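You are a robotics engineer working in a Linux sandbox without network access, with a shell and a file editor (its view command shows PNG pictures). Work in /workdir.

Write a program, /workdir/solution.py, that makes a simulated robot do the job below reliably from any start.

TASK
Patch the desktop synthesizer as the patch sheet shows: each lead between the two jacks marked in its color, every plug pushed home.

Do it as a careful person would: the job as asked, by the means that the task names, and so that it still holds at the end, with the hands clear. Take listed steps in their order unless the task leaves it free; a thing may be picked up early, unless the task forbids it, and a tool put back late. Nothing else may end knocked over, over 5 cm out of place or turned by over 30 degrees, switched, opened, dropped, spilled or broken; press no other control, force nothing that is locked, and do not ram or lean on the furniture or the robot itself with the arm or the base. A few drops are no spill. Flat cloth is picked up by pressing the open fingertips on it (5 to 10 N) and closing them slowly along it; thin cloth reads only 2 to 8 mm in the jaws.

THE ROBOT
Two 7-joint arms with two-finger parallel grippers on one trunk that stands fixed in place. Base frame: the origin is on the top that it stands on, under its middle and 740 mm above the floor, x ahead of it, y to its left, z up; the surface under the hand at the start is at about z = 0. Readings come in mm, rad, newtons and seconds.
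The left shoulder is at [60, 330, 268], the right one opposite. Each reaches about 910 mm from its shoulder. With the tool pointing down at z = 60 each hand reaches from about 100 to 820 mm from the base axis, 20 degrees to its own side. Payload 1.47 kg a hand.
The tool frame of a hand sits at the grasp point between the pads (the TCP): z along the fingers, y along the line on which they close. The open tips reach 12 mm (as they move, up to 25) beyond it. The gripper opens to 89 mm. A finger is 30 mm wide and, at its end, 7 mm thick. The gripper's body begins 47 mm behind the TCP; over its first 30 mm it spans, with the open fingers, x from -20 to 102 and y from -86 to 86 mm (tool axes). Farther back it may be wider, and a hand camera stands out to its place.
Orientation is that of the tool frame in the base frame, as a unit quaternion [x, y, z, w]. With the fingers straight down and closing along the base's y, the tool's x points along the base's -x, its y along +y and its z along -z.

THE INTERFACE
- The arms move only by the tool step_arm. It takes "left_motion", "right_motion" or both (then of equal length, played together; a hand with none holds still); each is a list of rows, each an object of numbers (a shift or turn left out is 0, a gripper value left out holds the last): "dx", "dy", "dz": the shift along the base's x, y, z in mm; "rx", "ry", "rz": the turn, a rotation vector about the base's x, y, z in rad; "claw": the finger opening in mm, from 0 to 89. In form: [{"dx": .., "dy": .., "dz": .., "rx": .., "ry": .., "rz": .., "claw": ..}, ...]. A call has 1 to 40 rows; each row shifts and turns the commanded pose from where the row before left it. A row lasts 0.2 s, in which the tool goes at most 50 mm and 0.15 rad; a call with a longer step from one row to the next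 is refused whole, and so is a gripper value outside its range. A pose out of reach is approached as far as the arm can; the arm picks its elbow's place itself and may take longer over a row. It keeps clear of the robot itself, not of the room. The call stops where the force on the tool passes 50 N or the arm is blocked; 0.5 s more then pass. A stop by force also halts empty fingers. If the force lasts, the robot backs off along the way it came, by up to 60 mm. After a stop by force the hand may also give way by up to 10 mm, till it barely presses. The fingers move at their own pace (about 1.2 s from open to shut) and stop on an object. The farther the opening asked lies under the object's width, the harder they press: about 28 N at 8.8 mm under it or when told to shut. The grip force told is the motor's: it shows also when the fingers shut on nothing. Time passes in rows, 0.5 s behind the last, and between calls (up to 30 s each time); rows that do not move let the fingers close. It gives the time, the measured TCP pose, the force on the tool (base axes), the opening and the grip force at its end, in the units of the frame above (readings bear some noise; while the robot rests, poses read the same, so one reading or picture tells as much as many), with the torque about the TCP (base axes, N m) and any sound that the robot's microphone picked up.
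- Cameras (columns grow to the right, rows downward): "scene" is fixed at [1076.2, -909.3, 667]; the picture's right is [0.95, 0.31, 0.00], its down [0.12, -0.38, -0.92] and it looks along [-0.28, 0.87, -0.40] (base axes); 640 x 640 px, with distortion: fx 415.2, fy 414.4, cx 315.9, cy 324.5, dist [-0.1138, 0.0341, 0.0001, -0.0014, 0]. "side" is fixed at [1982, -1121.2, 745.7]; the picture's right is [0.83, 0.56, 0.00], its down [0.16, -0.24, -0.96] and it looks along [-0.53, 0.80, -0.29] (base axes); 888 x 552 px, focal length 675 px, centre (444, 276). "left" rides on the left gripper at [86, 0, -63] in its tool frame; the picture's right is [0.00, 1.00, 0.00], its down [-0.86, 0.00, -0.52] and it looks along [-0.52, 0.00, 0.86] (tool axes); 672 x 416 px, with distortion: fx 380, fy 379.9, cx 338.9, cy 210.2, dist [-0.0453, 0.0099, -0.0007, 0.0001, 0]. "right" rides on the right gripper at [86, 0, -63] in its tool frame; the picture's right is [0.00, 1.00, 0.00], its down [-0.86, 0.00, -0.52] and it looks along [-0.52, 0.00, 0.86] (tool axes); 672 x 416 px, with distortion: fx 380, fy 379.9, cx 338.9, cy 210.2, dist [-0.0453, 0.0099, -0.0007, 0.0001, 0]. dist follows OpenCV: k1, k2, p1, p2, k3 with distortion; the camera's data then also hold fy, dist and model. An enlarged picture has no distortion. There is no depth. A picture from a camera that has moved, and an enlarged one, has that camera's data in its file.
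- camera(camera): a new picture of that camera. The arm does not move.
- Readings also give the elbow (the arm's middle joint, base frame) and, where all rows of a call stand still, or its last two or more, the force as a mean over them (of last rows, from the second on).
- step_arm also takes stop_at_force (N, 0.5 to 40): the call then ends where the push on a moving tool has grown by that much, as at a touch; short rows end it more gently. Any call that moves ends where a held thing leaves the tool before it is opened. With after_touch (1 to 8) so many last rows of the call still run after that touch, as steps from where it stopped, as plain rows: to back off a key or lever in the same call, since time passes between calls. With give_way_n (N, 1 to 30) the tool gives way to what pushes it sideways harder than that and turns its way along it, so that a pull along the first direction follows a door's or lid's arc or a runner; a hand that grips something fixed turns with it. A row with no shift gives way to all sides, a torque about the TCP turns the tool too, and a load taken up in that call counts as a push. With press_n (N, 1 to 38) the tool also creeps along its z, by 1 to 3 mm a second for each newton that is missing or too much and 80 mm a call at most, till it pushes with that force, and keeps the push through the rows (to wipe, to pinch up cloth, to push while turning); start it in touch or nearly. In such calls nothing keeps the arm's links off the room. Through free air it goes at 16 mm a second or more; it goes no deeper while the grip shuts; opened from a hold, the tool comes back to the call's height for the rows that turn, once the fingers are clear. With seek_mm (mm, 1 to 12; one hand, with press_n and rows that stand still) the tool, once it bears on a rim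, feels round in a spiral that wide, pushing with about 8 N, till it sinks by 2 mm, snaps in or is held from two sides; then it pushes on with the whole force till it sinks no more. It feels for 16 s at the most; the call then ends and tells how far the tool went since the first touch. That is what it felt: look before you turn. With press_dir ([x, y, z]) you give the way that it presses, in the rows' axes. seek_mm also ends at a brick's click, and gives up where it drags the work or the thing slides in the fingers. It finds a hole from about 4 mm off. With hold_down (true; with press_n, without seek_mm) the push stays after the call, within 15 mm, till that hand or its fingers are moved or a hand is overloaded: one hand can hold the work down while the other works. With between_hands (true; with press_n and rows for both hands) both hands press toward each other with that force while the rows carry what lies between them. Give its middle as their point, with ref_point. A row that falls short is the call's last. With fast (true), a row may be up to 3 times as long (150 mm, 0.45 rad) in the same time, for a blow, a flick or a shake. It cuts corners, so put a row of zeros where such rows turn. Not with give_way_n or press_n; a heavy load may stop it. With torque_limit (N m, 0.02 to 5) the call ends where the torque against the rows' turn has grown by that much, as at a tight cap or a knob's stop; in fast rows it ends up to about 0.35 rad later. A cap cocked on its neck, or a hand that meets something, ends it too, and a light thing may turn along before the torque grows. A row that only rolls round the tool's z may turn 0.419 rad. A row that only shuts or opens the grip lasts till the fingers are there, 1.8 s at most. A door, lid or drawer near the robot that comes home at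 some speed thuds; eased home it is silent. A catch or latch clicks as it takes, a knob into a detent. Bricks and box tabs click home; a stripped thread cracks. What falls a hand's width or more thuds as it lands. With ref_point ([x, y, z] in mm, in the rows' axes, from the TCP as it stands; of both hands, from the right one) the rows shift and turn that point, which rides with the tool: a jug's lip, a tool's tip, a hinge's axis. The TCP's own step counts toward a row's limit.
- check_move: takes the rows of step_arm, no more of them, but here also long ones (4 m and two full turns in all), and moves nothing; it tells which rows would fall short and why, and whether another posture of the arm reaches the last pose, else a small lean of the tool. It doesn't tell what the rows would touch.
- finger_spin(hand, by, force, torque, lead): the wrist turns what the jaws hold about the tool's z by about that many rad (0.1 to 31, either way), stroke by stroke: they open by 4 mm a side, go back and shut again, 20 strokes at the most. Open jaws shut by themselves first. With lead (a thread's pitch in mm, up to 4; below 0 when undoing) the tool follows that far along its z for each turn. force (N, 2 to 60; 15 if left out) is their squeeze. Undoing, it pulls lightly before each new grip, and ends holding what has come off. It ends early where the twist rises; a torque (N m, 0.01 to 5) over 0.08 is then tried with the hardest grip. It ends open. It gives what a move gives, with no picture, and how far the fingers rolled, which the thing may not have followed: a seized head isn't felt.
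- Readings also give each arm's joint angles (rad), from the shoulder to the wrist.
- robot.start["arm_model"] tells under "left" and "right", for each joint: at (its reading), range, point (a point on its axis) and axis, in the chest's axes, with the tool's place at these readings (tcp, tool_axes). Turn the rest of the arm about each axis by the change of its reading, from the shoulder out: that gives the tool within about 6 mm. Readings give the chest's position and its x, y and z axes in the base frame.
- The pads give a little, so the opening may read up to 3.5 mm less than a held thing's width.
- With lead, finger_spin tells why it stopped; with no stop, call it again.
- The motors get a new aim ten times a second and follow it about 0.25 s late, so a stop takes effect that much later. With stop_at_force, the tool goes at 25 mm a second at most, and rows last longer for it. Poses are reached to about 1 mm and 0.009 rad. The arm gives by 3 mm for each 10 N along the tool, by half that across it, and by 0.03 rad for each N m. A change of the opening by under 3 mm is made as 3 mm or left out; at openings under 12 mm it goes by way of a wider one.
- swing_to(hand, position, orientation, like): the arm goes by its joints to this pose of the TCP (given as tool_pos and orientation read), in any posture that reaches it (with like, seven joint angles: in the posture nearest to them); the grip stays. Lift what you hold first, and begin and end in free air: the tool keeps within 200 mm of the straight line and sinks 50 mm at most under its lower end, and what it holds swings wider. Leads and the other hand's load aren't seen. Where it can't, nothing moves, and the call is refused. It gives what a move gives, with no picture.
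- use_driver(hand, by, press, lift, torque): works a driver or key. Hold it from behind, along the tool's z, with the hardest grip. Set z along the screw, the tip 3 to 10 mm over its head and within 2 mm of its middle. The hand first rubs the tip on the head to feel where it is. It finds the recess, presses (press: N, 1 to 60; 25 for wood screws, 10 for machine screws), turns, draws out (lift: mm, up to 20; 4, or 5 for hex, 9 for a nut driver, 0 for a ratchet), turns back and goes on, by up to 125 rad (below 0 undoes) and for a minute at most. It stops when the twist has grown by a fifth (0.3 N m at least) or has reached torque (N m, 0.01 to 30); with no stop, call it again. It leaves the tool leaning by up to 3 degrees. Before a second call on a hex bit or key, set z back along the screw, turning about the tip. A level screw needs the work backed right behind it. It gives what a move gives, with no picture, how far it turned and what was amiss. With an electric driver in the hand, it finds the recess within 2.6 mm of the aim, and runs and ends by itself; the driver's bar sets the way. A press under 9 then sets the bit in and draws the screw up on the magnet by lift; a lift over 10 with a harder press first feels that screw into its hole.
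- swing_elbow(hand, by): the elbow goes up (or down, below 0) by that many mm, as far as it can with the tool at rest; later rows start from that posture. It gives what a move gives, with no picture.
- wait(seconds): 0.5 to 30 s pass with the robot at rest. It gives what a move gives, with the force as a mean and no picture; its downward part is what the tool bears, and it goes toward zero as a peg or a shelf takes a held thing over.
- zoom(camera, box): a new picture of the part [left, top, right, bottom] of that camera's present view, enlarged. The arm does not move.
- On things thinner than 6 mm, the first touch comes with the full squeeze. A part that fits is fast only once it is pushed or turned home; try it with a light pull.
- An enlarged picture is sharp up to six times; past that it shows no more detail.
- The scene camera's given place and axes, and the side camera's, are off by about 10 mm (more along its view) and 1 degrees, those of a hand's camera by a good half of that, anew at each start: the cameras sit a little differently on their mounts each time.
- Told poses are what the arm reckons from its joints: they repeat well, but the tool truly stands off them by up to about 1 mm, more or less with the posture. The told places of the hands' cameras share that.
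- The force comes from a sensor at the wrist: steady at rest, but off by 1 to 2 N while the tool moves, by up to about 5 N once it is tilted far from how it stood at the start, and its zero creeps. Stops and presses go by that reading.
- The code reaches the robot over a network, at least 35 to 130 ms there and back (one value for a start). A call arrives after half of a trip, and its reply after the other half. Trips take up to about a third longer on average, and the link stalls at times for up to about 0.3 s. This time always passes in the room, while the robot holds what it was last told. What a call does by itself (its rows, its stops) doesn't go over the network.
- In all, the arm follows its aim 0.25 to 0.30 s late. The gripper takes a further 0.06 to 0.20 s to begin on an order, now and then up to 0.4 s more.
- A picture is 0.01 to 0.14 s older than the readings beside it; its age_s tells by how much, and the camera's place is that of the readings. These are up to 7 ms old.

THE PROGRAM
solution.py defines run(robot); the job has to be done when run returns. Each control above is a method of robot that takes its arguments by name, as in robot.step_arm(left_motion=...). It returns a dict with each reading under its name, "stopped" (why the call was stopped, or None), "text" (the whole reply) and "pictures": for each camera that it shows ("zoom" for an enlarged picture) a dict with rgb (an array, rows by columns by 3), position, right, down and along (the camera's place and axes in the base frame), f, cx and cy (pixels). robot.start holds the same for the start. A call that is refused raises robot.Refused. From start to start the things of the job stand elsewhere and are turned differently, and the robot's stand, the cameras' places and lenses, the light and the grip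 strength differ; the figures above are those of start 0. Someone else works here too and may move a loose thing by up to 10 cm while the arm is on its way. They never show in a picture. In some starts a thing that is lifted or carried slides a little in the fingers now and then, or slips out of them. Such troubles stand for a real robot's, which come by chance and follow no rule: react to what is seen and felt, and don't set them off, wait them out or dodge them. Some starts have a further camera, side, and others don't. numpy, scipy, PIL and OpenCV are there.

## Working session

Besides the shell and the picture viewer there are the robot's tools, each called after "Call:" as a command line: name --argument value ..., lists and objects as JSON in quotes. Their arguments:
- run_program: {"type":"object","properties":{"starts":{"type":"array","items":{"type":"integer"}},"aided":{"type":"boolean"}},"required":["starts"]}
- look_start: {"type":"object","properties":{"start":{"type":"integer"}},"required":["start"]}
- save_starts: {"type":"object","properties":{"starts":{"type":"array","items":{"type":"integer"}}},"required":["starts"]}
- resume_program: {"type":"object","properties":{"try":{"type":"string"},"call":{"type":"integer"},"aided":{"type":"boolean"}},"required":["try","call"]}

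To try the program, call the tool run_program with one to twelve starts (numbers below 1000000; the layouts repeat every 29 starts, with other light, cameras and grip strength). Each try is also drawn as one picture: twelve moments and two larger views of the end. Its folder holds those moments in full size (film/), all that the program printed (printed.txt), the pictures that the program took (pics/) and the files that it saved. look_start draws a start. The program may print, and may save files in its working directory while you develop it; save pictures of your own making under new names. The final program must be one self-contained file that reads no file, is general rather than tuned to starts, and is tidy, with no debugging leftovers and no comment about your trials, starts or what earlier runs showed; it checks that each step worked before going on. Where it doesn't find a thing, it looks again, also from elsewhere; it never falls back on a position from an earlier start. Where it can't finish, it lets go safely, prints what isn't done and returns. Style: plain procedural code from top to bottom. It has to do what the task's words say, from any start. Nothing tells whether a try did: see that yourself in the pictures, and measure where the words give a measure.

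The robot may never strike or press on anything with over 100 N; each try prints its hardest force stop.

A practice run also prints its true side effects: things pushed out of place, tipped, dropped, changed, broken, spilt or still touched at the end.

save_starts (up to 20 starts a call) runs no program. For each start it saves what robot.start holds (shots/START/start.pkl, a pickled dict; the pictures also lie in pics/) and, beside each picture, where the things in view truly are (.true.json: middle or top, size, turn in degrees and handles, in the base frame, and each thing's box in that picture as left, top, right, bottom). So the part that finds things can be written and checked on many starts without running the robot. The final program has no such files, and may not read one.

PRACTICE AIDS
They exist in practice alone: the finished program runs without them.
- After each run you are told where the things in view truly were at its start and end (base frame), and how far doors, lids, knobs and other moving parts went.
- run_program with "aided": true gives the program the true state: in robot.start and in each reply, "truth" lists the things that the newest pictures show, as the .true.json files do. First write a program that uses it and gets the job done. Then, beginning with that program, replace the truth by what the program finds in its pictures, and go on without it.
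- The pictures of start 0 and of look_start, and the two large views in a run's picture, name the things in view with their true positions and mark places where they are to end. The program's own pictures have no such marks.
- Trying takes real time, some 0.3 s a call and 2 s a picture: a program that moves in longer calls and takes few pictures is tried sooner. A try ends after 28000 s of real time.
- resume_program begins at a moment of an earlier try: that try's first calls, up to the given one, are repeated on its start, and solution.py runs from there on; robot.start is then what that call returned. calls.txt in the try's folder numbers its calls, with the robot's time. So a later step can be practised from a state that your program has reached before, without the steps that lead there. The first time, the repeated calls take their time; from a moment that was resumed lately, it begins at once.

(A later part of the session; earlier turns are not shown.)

View /workdir/tmp/m3.png

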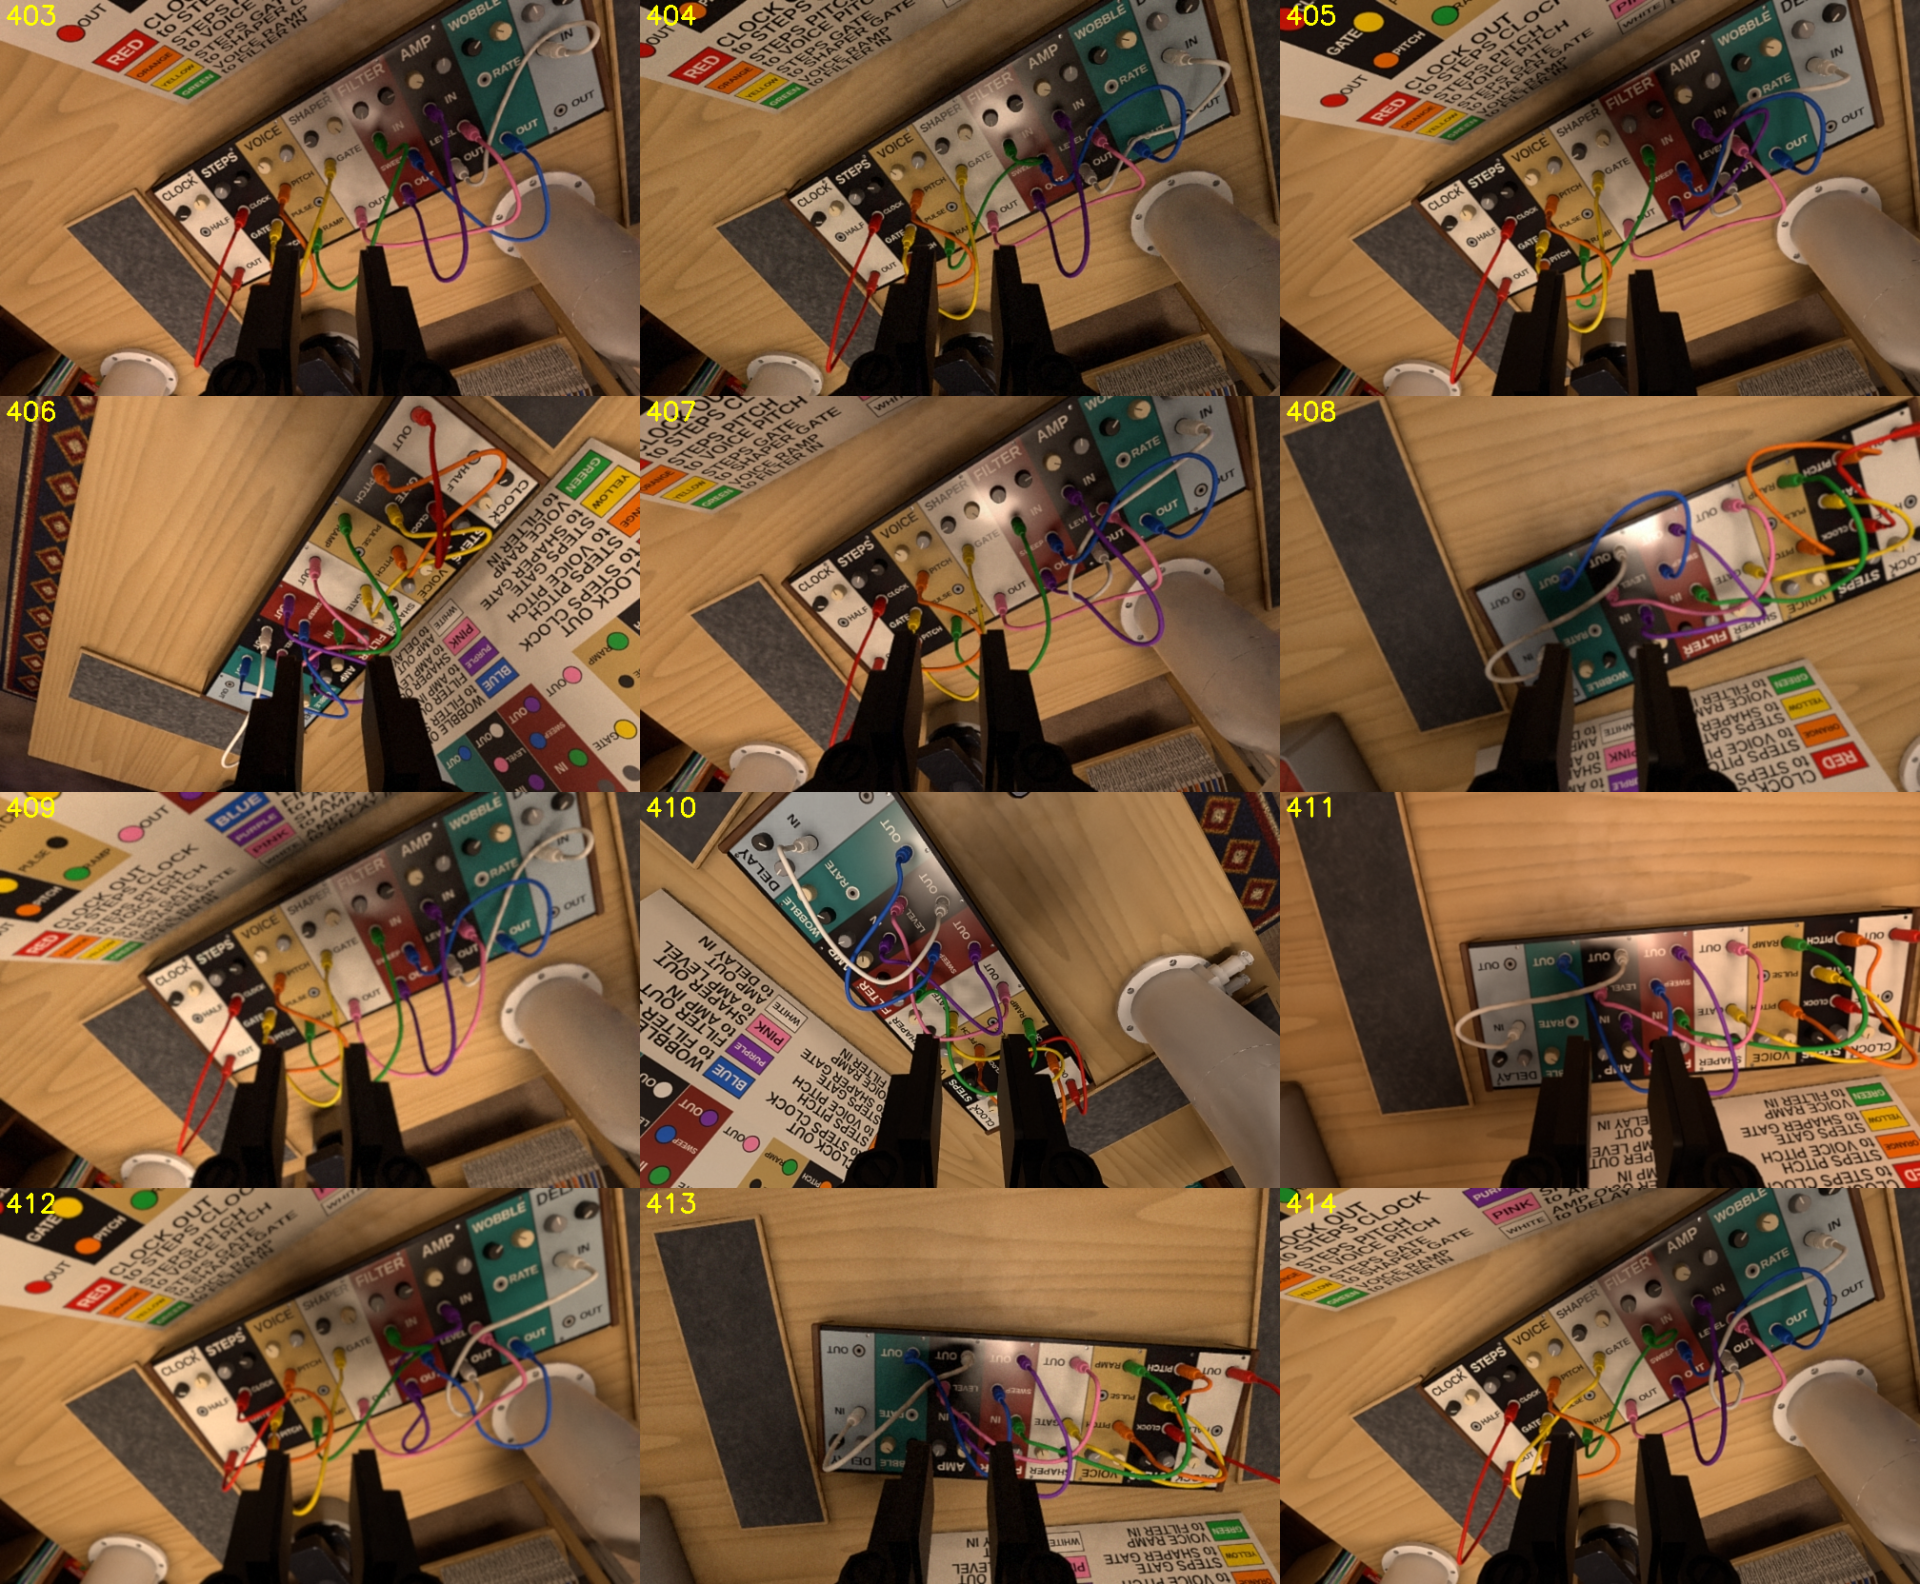

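View /workdir/tmp/m1.png

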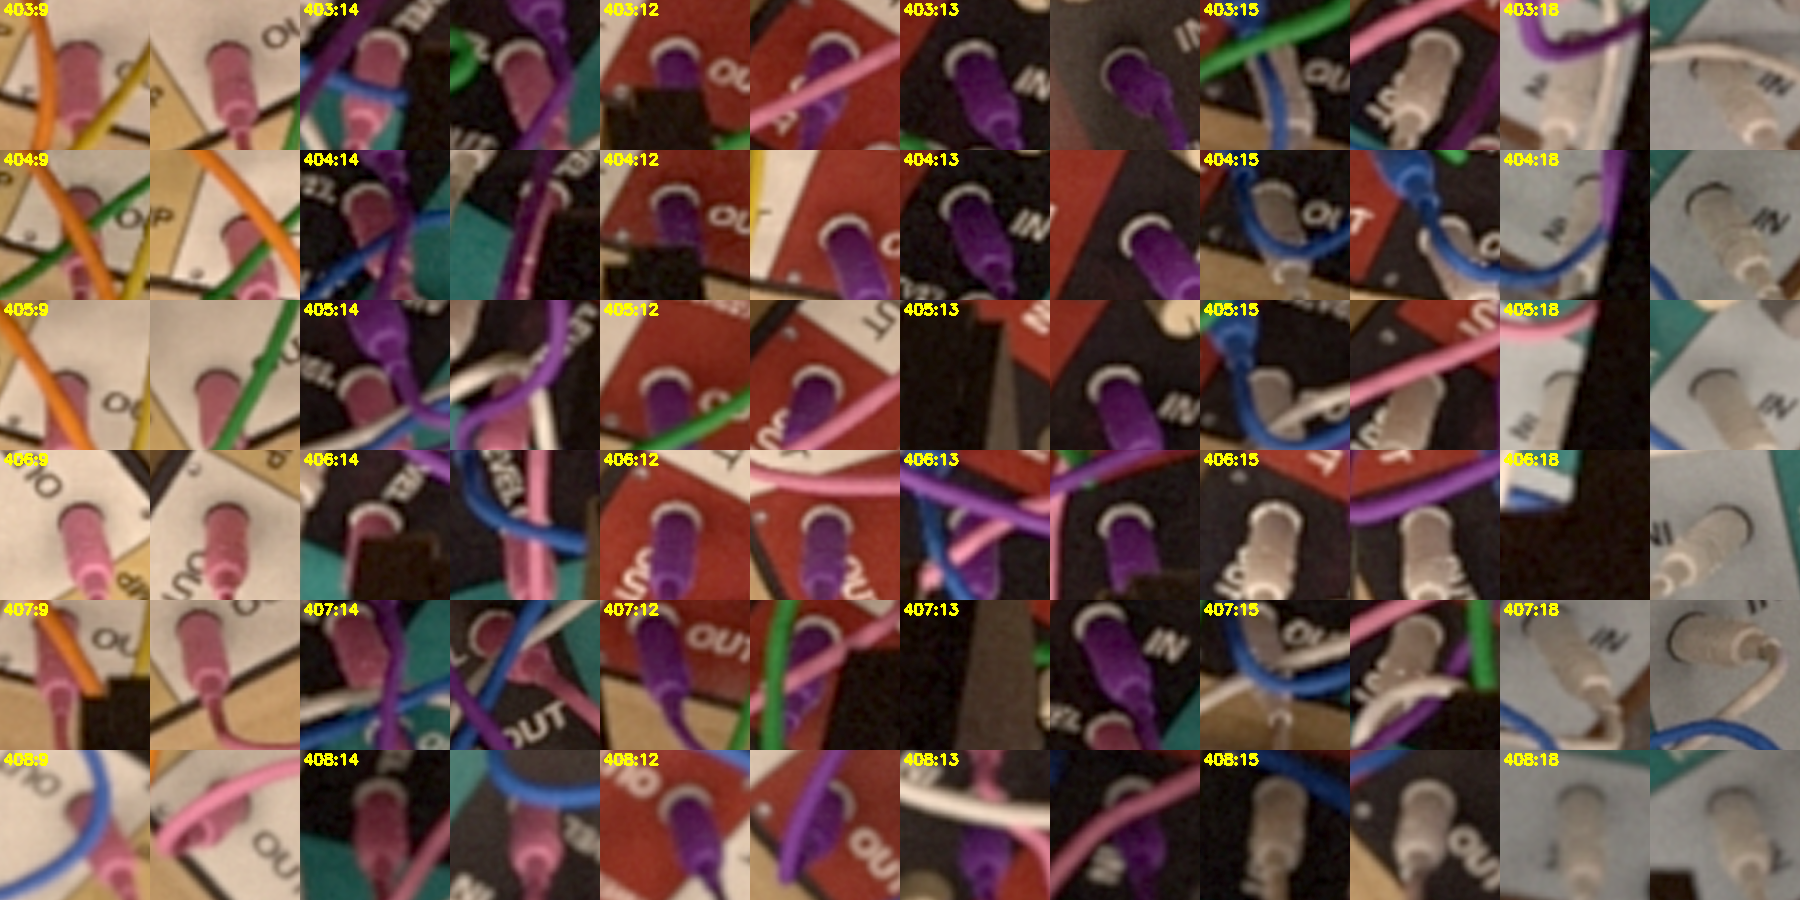

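View /workdir/tmp/m2.png

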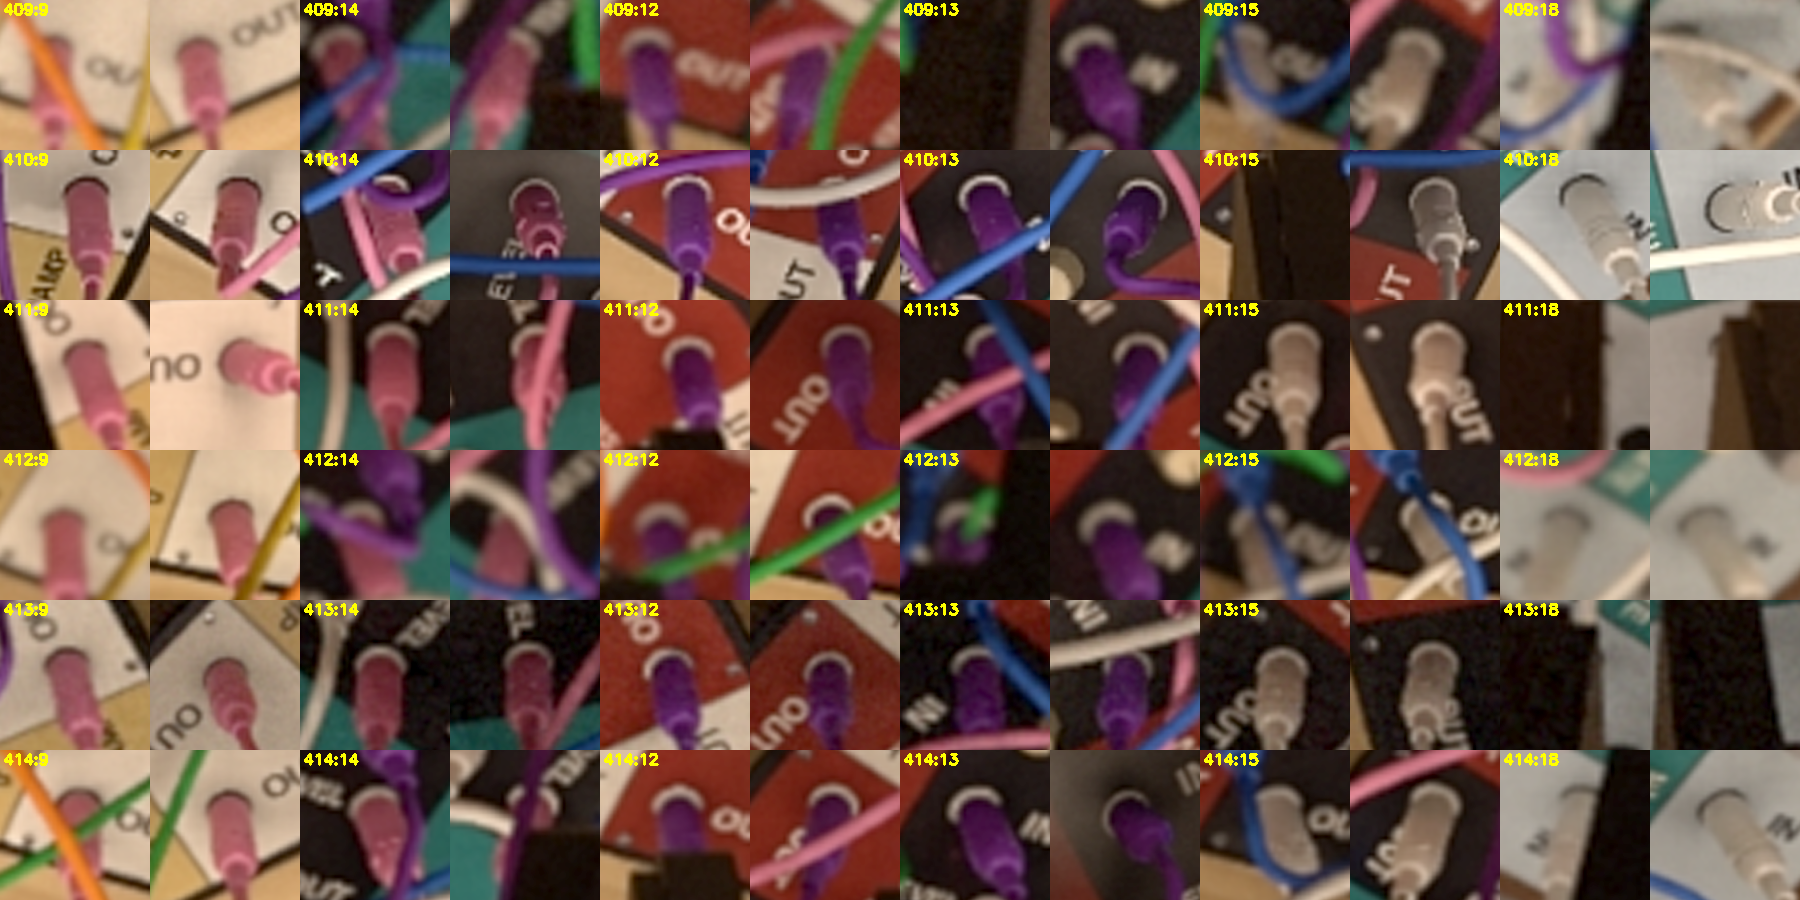

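Call:
run_program --starts '[415,416,417,418,419,420,421,422,423,424,425,426]'

```text
start 415: the program ran to its end; ended at 2707 s after 1587 calls; force stops 0; side effects: none; picture: runs/049_start415/film.png
truly, at the start (base frame, mm): red mini lead middle [156.0, 139.0, 11.0]; red mini plug middle [3.0, 148.0, 14.0], turned 84.0 degrees; red mini plug middle [309.0, 129.0, 14.0], turned -96.0 degrees; orange mini lead middle [160.0, 203.0, 11.0]; orange mini plug middle [7.0, 212.0, 14.0], turned 84.0 degrees; orange mini plug middle [313.0, 193.0, 14.0], turned -96.0 degrees; yellow mini lead middle [165.0, -484.0, 11.0]; yellow mini plug middle [11.0, -484.0, 14.0], turned 88.0 degrees; yellow mini plug middle [318.0, -484.0, 14.0], turned -92.0 degrees; green mini lead middle [158.0, 171.0, 11.0]; green mini plug middle [5.0, 180.0, 14.0], turned 84.0 degrees; green mini plug middle [311.0, 161.0, 14.0], turned -96.0 degrees; blue mini lead middle [165.0, -548.0, 11.0]; blue mini plug middle [11.0, -548.0, 14.0], turned 88.0 degrees; blue mini plug middle [318.0, -548.0, 14.0], turned -92.0 degrees; purple mini lead middle [154.0, 107.0, 11.0]
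truly, at the end (base frame, mm): red mini lead middle [214.0, 7.0, 143.0]; red mini plug middle [185.0, 23.0, 57.0], turned -47.0 degrees; red mini plug middle [252.0, -28.0, 57.0], turned 113.0 degrees; orange mini lead middle [217.0, -35.0, 90.0]; orange mini plug middle [254.0, -82.0, 57.0], turned -110.0 degrees; orange mini plug middle [188.0, -31.0, 57.0], turned 143.0 degrees; yellow mini lead middle [203.0, -100.0, 119.0]; yellow mini plug middle [257.0, -136.0, 57.0], turned 120.0 degrees; yellow mini plug middle [221.0, -51.0, 57.0], turned 158.0 degrees; green mini lead middle [231.0, -153.0, 84.0]; green mini plug middle [260.0, -190.0, 57.0], turned -52.0 degrees; green mini plug middle [190.0, -85.0, 57.0], turned 157.0 degrees; blue mini lead middle [186.0, -260.0, 111.0]; blue mini plug middle [229.0, -213.0, 57.0], turned -14.0 degrees; blue mini plug middle [201.0, -301.0, 60.0], turned 169.0 degrees; purple mini lead middle [218.0, -213.0, 142.0]
The blue lead: the plug does not turn in the fingers
The orange lead: the plug did not go home
All leads are patched.

start 416: the program ran to its end; ended at 2564 s after 1582 calls; force stops 0; side effects: none; picture: runs/049_start416/film.png
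truly, at the start (base frame, mm): red mini lead middle [481.0, -289.0, 11.0]; red mini plug middle [634.0, -287.0, 14.0], turned -92.0 degrees; red mini plug middle [327.0, -290.0, 14.0], turned 88.0 degrees; orange mini lead middle [481.0, -353.0, 11.0]; orange mini plug middle [635.0, -351.0, 14.0], turned -92.0 degrees; orange mini plug middle [328.0, -354.0, 14.0], turned 88.0 degrees; yellow mini lead middle [485.0, 334.0, 11.0]; yellow mini plug middle [638.0, 334.0, 14.0], turned -92.0 degrees; yellow mini plug middle [332.0, 334.0, 14.0], turned 88.0 degrees; green mini lead middle [481.0, -321.0, 11.0]; green mini plug middle [635.0, -319.0, 14.0], turned -92.0 degrees; green mini plug middle [328.0, -322.0, 14.0], turned 88.0 degrees; blue mini lead middle [485.0, 398.0, 11.0]; blue mini plug middle [638.0, 398.0, 14.0], turned -92.0 degrees; blue mini plug middle [332.0, 398.0, 14.0], turned 88.0 degrees; purple mini lead middle [481.0, -257.0, 11.0]
truly, at the end (base frame, mm): red mini lead middle [482.0, -115.0, 110.0]; red mini plug middle [447.0, -116.0, 57.0], turned -58.0 degrees; red mini plug middle [517.0, -162.0, 57.0], turned 67.0 degrees; orange mini lead middle [481.0, -86.0, 95.0]; orange mini plug middle [511.0, -108.0, 57.0], turned 137.0 degrees; orange mini plug middle [441.0, -62.0, 57.0], turned -144.0 degrees; yellow mini lead middle [438.0, -70.0, 114.0]; yellow mini plug middle [434.0, -9.0, 57.0], turned 71.0 degrees; yellow mini plug middle [476.0, -90.0, 57.0], turned -134.0 degrees; green mini lead middle [453.0, -27.0, 130.0]; green mini plug middle [427.0, 45.0, 57.0], turned -75.0 degrees; green mini plug middle [504.0, -54.0, 57.0], turned -178.0 degrees; blue mini lead middle [433.0, 103.0, 113.0]; blue mini plug middle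 [478.0, 160.0, 57.0], turned -72.0 degrees; blue mini plug middle [457.0, 71.0, 57.0], turned -159.0 degrees; purple mini lead middle [444.0, 59.0, 98.0]
The orange lead: the fingers have no good hold of the plug (0.0 mm)
The purple lead: the fingers have no good hold of the plug (0.0 mm)
All leads are patched.

start 417: the program ran to its end; ended at 2306 s after 1340 calls; force stops 0; side effects: none; picture: runs/049_start417/film.png
truly, at the start (base frame, mm): red mini lead middle [497.0, -279.0, 11.0]; red mini plug middle [650.0, -279.0, 14.0], turned -93.0 degrees; red mini plug middle [343.0, -279.0, 14.0], turned 87.0 degrees; orange mini lead middle [497.0, -343.0, 11.0]; orange mini plug middle [650.0, -343.0, 14.0], turned -92.0 degrees; orange mini plug middle [343.0, -343.0, 14.0], turned 88.0 degrees; yellow mini lead middle [485.0, 335.0, 11.0]; yellow mini plug middle [639.0, 341.0, 14.0], turned -90.0 degrees; yellow mini plug middle [332.0, 330.0, 14.0], turned 90.0 degrees; green mini lead middle [497.0, -311.0, 11.0]; green mini plug middle [650.0, -311.0, 14.0], turned -93.0 degrees; green mini plug middle [343.0, -311.0, 14.0], turned 87.0 degrees; blue mini lead middle [483.0, 399.0, 11.0]; blue mini plug middle [636.0, 405.0, 14.0], turned -90.0 degrees; blue mini plug middle [330.0, 394.0, 14.0], turned 90.0 degrees; purple mini lead middle [497.0, -247.0, 11.0]
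truly, at the end (base frame, mm): red mini lead middle [493.0, -135.0, 93.0]; red mini plug middle [435.0, -121.0, 57.0], turned -56.0 degrees; red mini plug middle [503.0, -169.0, 57.0], turned 55.0 degrees; orange mini lead middle [482.0, -77.0, 82.0]; orange mini plug middle [498.0, -115.0, 57.0], turned 139.0 degrees; orange mini plug middle [430.0, -67.0, 57.0], turned 35.0 degrees; yellow mini lead middle [426.0, -76.0, 113.0]; yellow mini plug middle [465.0, -96.0, 57.0], turned -136.0 degrees; yellow mini plug middle [425.0, -13.0, 57.0], turned 71.0 degrees; green mini lead middle [442.0, -32.0, 130.0]; green mini plug middle [494.0, -62.0, 57.0], turned 177.0 degrees; green mini plug middle [420.0, 40.0, 57.0], turned -75.0 degrees; blue mini lead middle [432.0, 99.0, 122.0]; blue mini plug middle [474.0, 154.0, 57.0], turned -69.0 degrees; blue mini plug middle [450.0, 65.0, 57.0], turned -164.0 degrees; purple mini lead middle [423.0, 49.0, 124.0]
The orange lead: the fingers got no good hold of the plug (1.8 mm)
All leads are patched.

start 418: the program ran to its end; ended at 2399 s after 1357 calls; force stops 0; side effects: none; picture: runs/049_start418/film.png
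truly, at the start (base frame, mm): red mini lead middle [164.0, 447.0, 11.0]; red mini plug middle [11.0, 447.0, 14.0], turned 88.0 degrees; red mini plug middle [318.0, 448.0, 14.0], turned -93.0 degrees; orange mini lead middle [164.0, 511.0, 11.0]; orange mini plug middle [11.0, 511.0, 14.0], turned 88.0 degrees; orange mini plug middle [317.0, 512.0, 14.0], turned -92.0 degrees; yellow mini lead middle [165.0, -184.0, 11.0]; yellow mini plug middle [11.0, -184.0, 14.0], turned 88.0 degrees; yellow mini plug middle [318.0, -184.0, 14.0], turned -92.0 degrees; green mini lead middle [164.0, 479.0, 11.0]; green mini plug middle [11.0, 479.0, 14.0], turned 88.0 degrees; green mini plug middle [318.0, 480.0, 14.0], turned -92.0 degrees; blue mini lead middle [165.0, -248.0, 11.0]; blue mini plug middle [11.0, -248.0, 14.0], turned 88.0 degrees; blue mini plug middle [318.0, -248.0, 14.0], turned -92.0 degrees; purple mini lead middle [164.0, 415.0, 11.0]
truly, at the end (base frame, mm): red mini lead middle [205.0, 268.0, 99.0]; red mini plug middle [267.0, 257.0, 57.0], turned 11.0 degrees; red mini plug middle [207.0, 316.0, 57.0], turned -151.0 degrees; orange mini lead middle [246.0, 259.0, 118.0]; orange mini plug middle [203.0, 262.0, 57.0], turned 34.0 degrees; orange mini plug middle [263.0, 203.0, 57.0], turned -115.0 degrees; yellow mini lead middle [269.0, 214.0, 108.0]; yellow mini plug middle [233.0, 238.0, 57.0], turned 33.0 degrees; yellow mini plug middle [259.0, 150.0, 57.0], turned -116.0 degrees; green mini lead middle [224.0, 137.0, 93.0]; green mini plug middle [199.0, 208.0, 57.0], turned -2.0 degrees; green mini plug middle [255.0, 96.0, 57.0], turned -116.0 degrees; blue mini lead middle [179.0, 51.0, 118.0]; blue mini plug middle [221.0, 76.0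, 57.0], turned -150.0 degrees; blue mini plug middle [183.0, -7.0, 57.0], turned -12.0 degrees; purple mini lead middle [234.0, 97.0, 120.0]
All leads are patched.

start 419: the program ran to its end; ended at 2816 s after 1659 calls; force stops 0; side effects: none; picture: runs/049_start419/film.png
truly, at the start (base frame, mm): red mini lead middle [149.0, 143.0, 11.0]; red mini plug middle [-5.0, 149.0, 14.0], turned 85.0 degrees; red mini plug middle [302.0, 138.0, 14.0], turned -95.0 degrees; orange mini lead middle [151.0, 207.0, 11.0]; orange mini plug middle [-2.0, 213.0, 14.0], turned 85.0 degrees; orange mini plug middle [304.0, 202.0, 14.0], turned -95.0 degrees; yellow mini lead middle [165.0, -484.0, 11.0]; yellow mini plug middle [11.0, -484.0, 14.0], turned 88.0 degrees; yellow mini plug middle [318.0, -484.0, 14.0], turned -92.0 degrees; green mini lead middle [150.0, 175.0, 11.0]; green mini plug middle [-3.0, 181.0, 14.0], turned 85.0 degrees; green mini plug middle [303.0, 170.0, 14.0], turned -95.0 degrees; blue mini lead middle [165.0, -548.0, 11.0]; blue mini plug middle [11.0, -548.0, 14.0], turned 88.0 degrees; purple mini lead middle [148.0, 111.0, 11.0]; purple mini plug middle [-6.0, 117.0, 14.0], turned 85.0 degrees
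truly, at the end (base frame, mm): red mini lead middle [198.0, -34.0, 88.0]; red mini plug middle [173.0, 11.0, 57.0], turned -133.0 degrees; red mini plug middle [243.0, -36.0, 57.0], turned 116.0 degrees; orange mini lead middle [217.0, -96.0, 126.0]; orange mini plug middle [248.0, -90.0, 57.0], turned -146.0 degrees; orange mini plug middle [179.0, -42.0, 57.0], turned 10.0 degrees; yellow mini lead middle [201.0, -104.0, 126.0]; yellow mini plug middle [253.0, -143.0, 57.0], turned 165.0 degrees; green mini lead middle [246.0, -136.0, 118.0]; green mini plug middle [259.0, -197.0, 57.0], turned 162.0 degrees; green mini plug middle [184.0, -96.0, 57.0], turned 167.0 degrees; blue mini lead middle [241.0, -291.0, 94.0]; blue mini plug middle [229.0, -222.0, 57.0], turned 164.0 degrees; blue mini plug middle [206.0, -311.0, 57.0], turned -29.0 degrees; purple mini lead middle [216.0, -225.0, 142.0]; purple mini plug middle [264.0, -251.0, 57.0], turned 125.0 degrees
The red lead: the plug did not go home
All leads are patched.

start 420: the program ran to its end; ended at 1936 s after 1158 calls; force stops 0; side effects: none; picture: runs/049_start420/film.png
truly, at the start (base frame, mm): red mini lead middle [487.0, -375.0, 11.0]; red mini plug middle [640.0, -375.0, 14.0], turned -92.0 degrees; red mini plug middle [333.0, -376.0, 14.0], turned 88.0 degrees; orange mini lead middle [487.0, -439.0, 11.0]; orange mini plug middle [640.0, -439.0, 14.0], turned -92.0 degrees; orange mini plug middle [333.0, -440.0, 14.0], turned 88.0 degrees; yellow mini lead middle [485.0, 234.0, 11.0]; yellow mini plug middle [638.0, 234.0, 14.0], turned -92.0 degrees; yellow mini plug middle [332.0, 234.0, 14.0], turned 88.0 degrees; green mini lead middle [487.0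, -407.0, 11.0]; green mini plug middle [640.0, -407.0, 14.0], turned -92.0 degrees; green mini plug middle [333.0, -408.0, 14.0], turned 88.0 degrees; blue mini lead middle [485.0, 298.0, 11.0]; blue mini plug middle [638.0, 298.0, 14.0], turned -92.0 degrees; purple mini lead middle [486.0, -343.0, 11.0]; purple mini plug middle [640.0, -343.0, 14.0], turned -92.0 degrees
truly, at the end (base frame, mm): red mini lead middle [407.0, -245.0, 140.0]; red mini plug middle [394.0, -216.0, 57.0], turned -72.0 degrees; red mini plug middle [450.0, -278.0, 57.0], turned 76.0 degrees; orange mini lead middle [407.0, -188.0, 108.0]; orange mini plug middle [401.0, -162.0, 57.0], turned -57.0 degrees; orange mini plug middle [457.0, -224.0, 57.0], turned 121.0 degrees; yellow mini lead middle [396.0, -170.0, 124.0]; yellow mini plug middle [408.0, -109.0, 57.0], turned 48.0 degrees; yellow mini plug middle [429.0, -198.0, 57.0], turned -136.0 degrees; green mini lead middle [425.0, -132.0, 132.0]; green mini plug middle [415.0, -55.0, 58.0], turned -85.0 degrees; green mini plug middle [464.0, -171.0, 57.0], turned 166.0 degrees; blue mini lead middle [493.0, -22.0, 112.0]; blue mini plug middle [450.0, -38.0, 57.0], turned -19.0 degrees; blue mini plug middle [493.0, 43.0, 57.0], turned 124.0 degrees; purple mini lead middle [424.0, -46.0, 119.0]
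All leads are patched.

start 421: the program ran to its end; ended at 2803 s after 1570 calls; force stops 0; side effects: none; picture: runs/049_start421/film.png
truly, at the start (base frame, mm): red mini lead middle [158.0, 136.0, 11.0]; red mini plug middle [5.0, 137.0, 14.0], turned 87.0 degrees; red mini plug middle [312.0, 134.0, 14.0], turned -93.0 degrees; orange mini lead middle [159.0, 199.0, 11.0]; orange mini plug middle [6.0, 201.0, 14.0], turned 87.0 degrees; orange mini plug middle [312.0, 198.0, 14.0], turned -93.0 degrees; yellow mini lead middle [165.0, -484.0, 11.0]; yellow mini plug middle [11.0, -484.0, 14.0], turned 88.0 degrees; yellow mini plug middle [318.0, -484.0, 14.0], turned -92.0 degrees; green mini lead middle [159.0, 168.0, 11.0]; green mini plug middle [5.0, 169.0, 14.0], turned 87.0 degrees; green mini plug middle [312.0, 166.0, 14.0], turned -93.0 degrees; blue mini lead middle [165.0, -548.0, 11.0]; blue mini plug middle [11.0, -548.0, 14.0], turned 88.0 degrees; purple mini lead middle [158.0, 103.0, 11.0]; purple mini plug middle [5.0, 105.0, 14.0], turned 87.0 degrees
truly, at the end (base frame, mm): red mini lead middle [220.0, 1.0, 143.0]; red mini plug middle [190.0, 16.0, 57.0], turned -47.0 degrees; red mini plug middle [257.0, -35.0, 57.0], turned 113.0 degrees; orange mini lead middle [242.0, -78.0, 120.0]; orange mini plug middle [260.0, -89.0, 57.0], turned -152.0 degrees; orange mini plug middle [193.0, -38.0, 57.0], turned 11.0 degrees; yellow mini lead middle [235.0, -84.0, 126.0]; yellow mini plug middle [262.0, -143.0, 57.0], turned 152.0 degrees; yellow mini plug middle [226.0, -58.0, 58.0], turned 111.0 degrees; green mini lead middle [238.0, -163.0, 83.0]; green mini plug middle [265.0, -197.0, 57.0], turned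 -12.0 degrees; green mini plug middle [196.0, -92.0, 57.0], turned 157.0 degrees; blue mini lead middle [243.0, -284.0, 107.0]; blue mini plug middle [206.0, -308.0, 57.0], turned -30.0 degrees; blue mini plug middle [234.0, -220.0, 57.0], turned 161.0 degrees; purple mini lead middle [217.0, -255.0, 107.0]
The pink lead: the fingers got no good hold of the plug (9.7 mm)
The pink lead: the fingers got no good hold of the plug (10.4 mm)
All leads are patched.

start 422: the program ran to its end; ended at 2212 s after 1260 calls; force stops 0; side effects: none; picture: runs/049_start422/film.png
truly, at the start (base frame, mm): red mini lead middle [482.0, -234.0, 11.0]; red mini plug middle [636.0, -234.0, 14.0], turned -93.0 degrees; red mini plug middle [329.0, -233.0, 14.0], turned 87.0 degrees; orange mini lead middle [482.0, -298.0, 11.0]; orange mini plug middle [636.0, -298.0, 14.0], turned -93.0 degrees; orange mini plug middle [329.0, -297.0, 14.0], turned 87.0 degrees; yellow mini lead middle [485.0, 384.0, 11.0]; yellow mini plug middle [638.0, 384.0, 14.0], turned -92.0 degrees; yellow mini plug middle [332.0, 384.0, 14.0], turned 88.0 degrees; green mini lead middle [482.0, -266.0, 11.0]; green mini plug middle [636.0, -266.0, 14.0], turned -93.0 degrees; green mini plug middle [329.0, -265.0, 14.0], turned 87.0 degrees; blue mini lead middle [485.0, 448.0, 11.0]; blue mini plug middle [638.0, 448.0, 14.0], turned -92.0 degrees; blue mini plug middle [332.0, 448.0, 14.0], turned 88.0 degrees; purple mini lead middle [483.0, -202.0, 11.0]
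truly, at the end (base frame, mm): red mini lead middle [422.0, -85.0, 144.0]; red mini plug middle [393.0, -62.0, 57.0], turned -67.0 degrees; red mini plug middle [453.0, -120.0, 57.0], turned 84.0 degrees; orange mini lead middle [413.0, -75.0, 110.0]; orange mini plug middle [457.0, -66.0, 57.0], turned 137.0 degrees; orange mini plug middle [397.0, -8.0, 57.0], turned -79.0 degrees; yellow mini lead middle [390.0, -18.0, 111.0]; yellow mini plug middle [400.0, 46.0, 57.0], turned 60.0 degrees; yellow mini plug middle [427.0, -42.0, 57.0], turned -147.0 degrees; green mini lead middle [422.0, 27.0, 134.0]; green mini plug middle [461.0, -13.0, 57.0], turned 168.0 degrees; green mini plug middle [404.0, 100.0, 57.0], turned -81.0 degrees; blue mini lead middle [425.0, 153.0, 123.0]; blue mini plug middle [437.0, 119.0, 57.0], turned -171.0 degrees; blue mini plug middle [475.0, 203.0, 58.0], turned -80.0 degrees; purple mini lead middle [404.0, 116.0, 114.0]
The blue lead: the fingers have no good hold of the plug (0.0 mm)
All leads are patched.

start 423: the program ran to its end; ended at 2298 s after 1365 calls; force stops 0; side effects: none; picture: runs/049_start423/film.png
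truly, at the start (base frame, mm): red mini lead middle [502.0, -382.0, 11.0]; red mini plug middle [655.0, -384.0, 14.0], turned -93.0 degrees; red mini plug middle [348.0, -380.0, 14.0], turned 86.0 degrees; orange mini lead middle [501.0, -446.0, 11.0]; orange mini plug middle [654.0, -448.0, 14.0], turned -93.0 degrees; orange mini plug middle [347.0, -444.0, 14.0], turned 87.0 degrees; yellow mini lead middle [485.0, 234.0, 11.0]; yellow mini plug middle [638.0, 234.0, 14.0], turned -92.0 degrees; yellow mini plug middle [332.0, 234.0, 14.0], turned 88.0 degrees; green mini lead middle [501.0, -414.0, 11.0]; green mini plug middle [655.0, -416.0, 14.0], turned -93.0 degrees; green mini plug middle [348.0, -412.0, 14.0], turned 87.0 degrees; blue mini lead middle [485.0, 298.0, 11.0]; blue mini plug middle [638.0, 298.0, 14.0], turned -92.0 degrees; purple mini lead middle [502.0, -350.0, 11.0]; purple mini plug middle [656.0, -352.0, 14.0], turned -93.0 degrees
truly, at the end (base frame, mm): red mini lead middle [457.0, -245.0, 116.0]; red mini plug middle [456.0, -274.0, 57.0], turned 33.0 degrees; red mini plug middle [399.0, -212.0, 57.0], turned -75.0 degrees; orange mini lead middle [409.0, -199.0, 117.0]; orange mini plug middle [405.0, -159.0, 57.0], turned -65.0 degrees; orange mini plug middle [462.0, -220.0, 57.0], turned 129.0 degrees; yellow mini lead middle [418.0, -146.0, 113.0]; yellow mini plug middle [433.0, -194.0, 57.0], turned 124.0 degrees; yellow mini plug middle [412.0, -105.0, 57.0], turned 64.0 degrees; green mini lead middle [431.0, -126.0, 134.0]; green mini plug middle [419.0, -51.0, 57.0], turned -84.0 degrees; green mini plug middle [469.0, -167.0, 57.0], turned 166.0 degrees; blue mini lead middle [496.0, -18.0, 113.0]; blue mini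 plug middle [453.0, -34.0, 57.0], turned -18.0 degrees; blue mini plug middle [496.0, 48.0, 57.0], turned 124.0 degrees; purple mini lead middle [427.0, -42.0, 119.0]
The yellow lead: the pin did not find the jack
All leads are patched.

start 424: the program ran to its end; ended at 2176 s after 1199 calls; force stops 0; side effects: none; picture: runs/049_start424/film.png
truly, at the start (base frame, mm): red mini lead middle [484.0, -297.0, 11.0]; red mini plug middle [638.0, -299.0, 14.0], turned -93.0 degrees; red mini plug middle [331.0, -295.0, 14.0], turned 87.0 degrees; orange mini lead middle [483.0, -361.0, 11.0]; orange mini plug middle [637.0, -363.0, 14.0], turned -93.0 degrees; orange mini plug middle [330.0, -359.0, 14.0], turned 87.0 degrees; yellow mini lead middle [482.0, 331.0, 11.0]; yellow mini plug middle [635.0, 323.0, 14.0], turned -96.0 degrees; yellow mini plug middle [328.0, 340.0, 14.0], turned 84.0 degrees; green mini lead middle [484.0, -329.0, 11.0]; green mini plug middle [637.0, -331.0, 14.0], turned -93.0 degrees; green mini plug middle [330.0, -327.0, 14.0], turned 87.0 degrees; blue mini lead middle [485.0, 395.0, 11.0]; blue mini plug middle [638.0, 386.0, 14.0], turned -96.0 degrees; blue mini plug middle [332.0, 404.0, 14.0], turned 84.0 degrees; purple mini lead middle [485.0, -265.0, 11.0]
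truly, at the end (base frame, mm): red mini lead middle [429.0, -158.0, 143.0]; red mini plug middle [403.0, -132.0, 57.0], turned -96.0 degrees; red mini plug middle [468.0, -185.0, 57.0], turned 84.0 degrees; orange mini lead middle [460.0, -71.0, 97.0]; orange mini plug middle [402.0, -78.0, 57.0], turned 66.0 degrees; orange mini plug middle [467.0, -131.0, 57.0], turned 172.0 degrees; yellow mini lead middle [397.0, -87.0, 111.0]; yellow mini plug middle [401.0, -24.0, 57.0], turned 66.0 degrees; yellow mini plug middle [435.0, -109.0, 57.0], turned -140.0 degrees; green mini lead middle [426.0, -35.0, 137.0]; green mini plug middle [466.0, -77.0, 57.0], turned 131.0 degrees; green mini plug middle [400.0, 30.0, 57.0], turned -72.0 degrees; blue mini lead middle [420.0, 90.0, 121.0]; blue mini plug middle [432.0, 53.0, 57.0], turned -168.0 degrees; blue mini plug middle [463.0, 139.0, 57.0], turned -53.0 degrees; purple mini lead middle [415.0, 32.0, 130.0]
The red lead: the plug did not go home
All leads are patched.

start 425: the program ran to its end; ended at 2429 s after 1352 calls; force stops 0; side effects: none; picture: runs/049_start425/film.png
truly, at the start (base frame, mm): red mini lead middle [483.0, -293.0, 11.0]; red mini plug middle [636.0, -288.0, 14.0], turned -91.0 degrees; red mini plug middle [329.0, -298.0, 14.0], turned 89.0 degrees; orange mini lead middle [485.0, -357.0, 11.0]; orange mini plug middle [638.0, -352.0, 14.0], turned -91.0 degrees; orange mini plug middle [331.0, -362.0, 14.0], turned 89.0 degrees; yellow mini lead middle [485.0, 334.0, 11.0]; yellow mini plug middle [638.0, 334.0, 14.0], turned -92.0 degrees; yellow mini plug middle [332.0, 334.0, 14.0], turned 88.0 degrees; green mini lead middle [484.0, -325.0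, 11.0]; green mini plug middle [637.0, -320.0, 14.0], turned -91.0 degrees; green mini plug middle [330.0, -330.0, 14.0], turned 89.0 degrees; blue mini lead middle [485.0, 398.0, 11.0]; blue mini plug middle [638.0, 398.0, 14.0], turned -92.0 degrees; blue mini plug middle [332.0, 398.0, 14.0], turned 88.0 degrees; purple mini lead middle [482.0, -261.0, 11.0]
truly, at the end (base frame, mm): red mini lead middle [443.0, -144.0, 143.0]; red mini plug middle [413.0, -117.0, 57.0], turned -68.0 degrees; red mini plug middle [475.0, -173.0, 57.0], turned 83.0 degrees; orange mini lead middle [431.0, -98.0, 94.0]; orange mini plug middle [477.0, -119.0, 57.0], turned 130.0 degrees; orange mini plug middle [415.0, -63.0, 57.0], turned -64.0 degrees; yellow mini lead middle [412.0, -74.0, 106.0]; yellow mini plug middle [416.0, -9.0, 58.0], turned 63.0 degrees; yellow mini plug middle [446.0, -96.0, 57.0], turned -128.0 degrees; green mini lead middle [438.0, -26.0, 134.0]; green mini plug middle [418.0, 45.0, 57.0], turned -79.0 degrees; green mini plug middle [479.0, -65.0, 57.0], turned 169.0 degrees; blue mini lead middle [431.0, 103.0, 107.0]; blue mini plug middle [485.0, 151.0, 57.0], turned -76.0 degrees; blue mini plug middle [450.0, 66.0, 57.0], turned -169.0 degrees; purple mini lead middle [464.0, 106.0, 108.0]
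The purple lead: the arm did not get there
All leads are patched.

start 426: the program ran to its end; ended at 1962 s after 1127 calls; force stops 0; side effects: none; picture: runs/049_start426/film.png
truly, at the start (base frame, mm): red mini lead middle [485.0, -274.0, 11.0]; red mini plug middle [638.0, -274.0, 14.0], turned -93.0 degrees; red mini plug middle [332.0, -274.0, 14.0], turned 87.0 degrees; orange mini lead middle [485.0, -338.0, 11.0]; orange mini plug middle [638.0, -338.0, 14.0], turned -92.0 degrees; orange mini plug middle [332.0, -338.0, 14.0], turned 88.0 degrees; yellow mini lead middle [481.0, 331.0, 11.0]; yellow mini plug middle [634.0, 331.0, 14.0], turned -92.0 degrees; yellow mini plug middle [327.0, 331.0, 14.0], turned 88.0 degrees; green mini lead middle [485.0, -306.0, 11.0]; green mini plug middle [638.0, -306.0, 14.0], turned -93.0 degrees; green mini plug middle [332.0, -306.0, 14.0], turned 87.0 degrees; blue mini lead middle [481.0, 395.0, 11.0]; blue mini plug middle [634.0, 395.0, 14.0], turned -92.0 degrees; blue mini plug middle [327.0, 395.0, 14.0], turned 88.0 degrees; purple mini lead middle [485.0, -242.0, 11.0]
truly, at the end (base frame, mm): red mini lead middle [501.0, -124.0, 98.0]; red mini plug middle [439.0, -115.0, 58.0], turned -54.0 degrees; red mini plug middle [511.0, -158.0, 57.0], turned 59.0 degrees; orange mini lead middle [440.0, -105.0, 93.0]; orange mini plug middle [430.0, -62.0, 57.0], turned -60.0 degrees; orange mini plug middle [502.0, -105.0, 57.0], turned 145.0 degrees; yellow mini lead middle [426.0, -75.0, 113.0]; yellow mini plug middle [422.0, -8.0, 58.0], turned 74.0 degrees; yellow mini plug middle [467.0, -88.0, 57.0], turned -133.0 degrees; green mini lead middle [447.0, -21.0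, 135.0]; green mini plug middle [494.0, -52.0, 57.0], turned -179.0 degrees; green mini plug middle [413.0, 45.0, 57.0], turned -67.0 degrees; blue mini lead middle [421.0, 106.0, 125.0]; blue mini plug middle [441.0, 72.0, 58.0], turned -159.0 degrees; blue mini plug middle [459.0, 162.0, 57.0], turned -66.0 degrees; purple mini lead middle [415.0, 55.0, 125.0]
All leads are patched.
```

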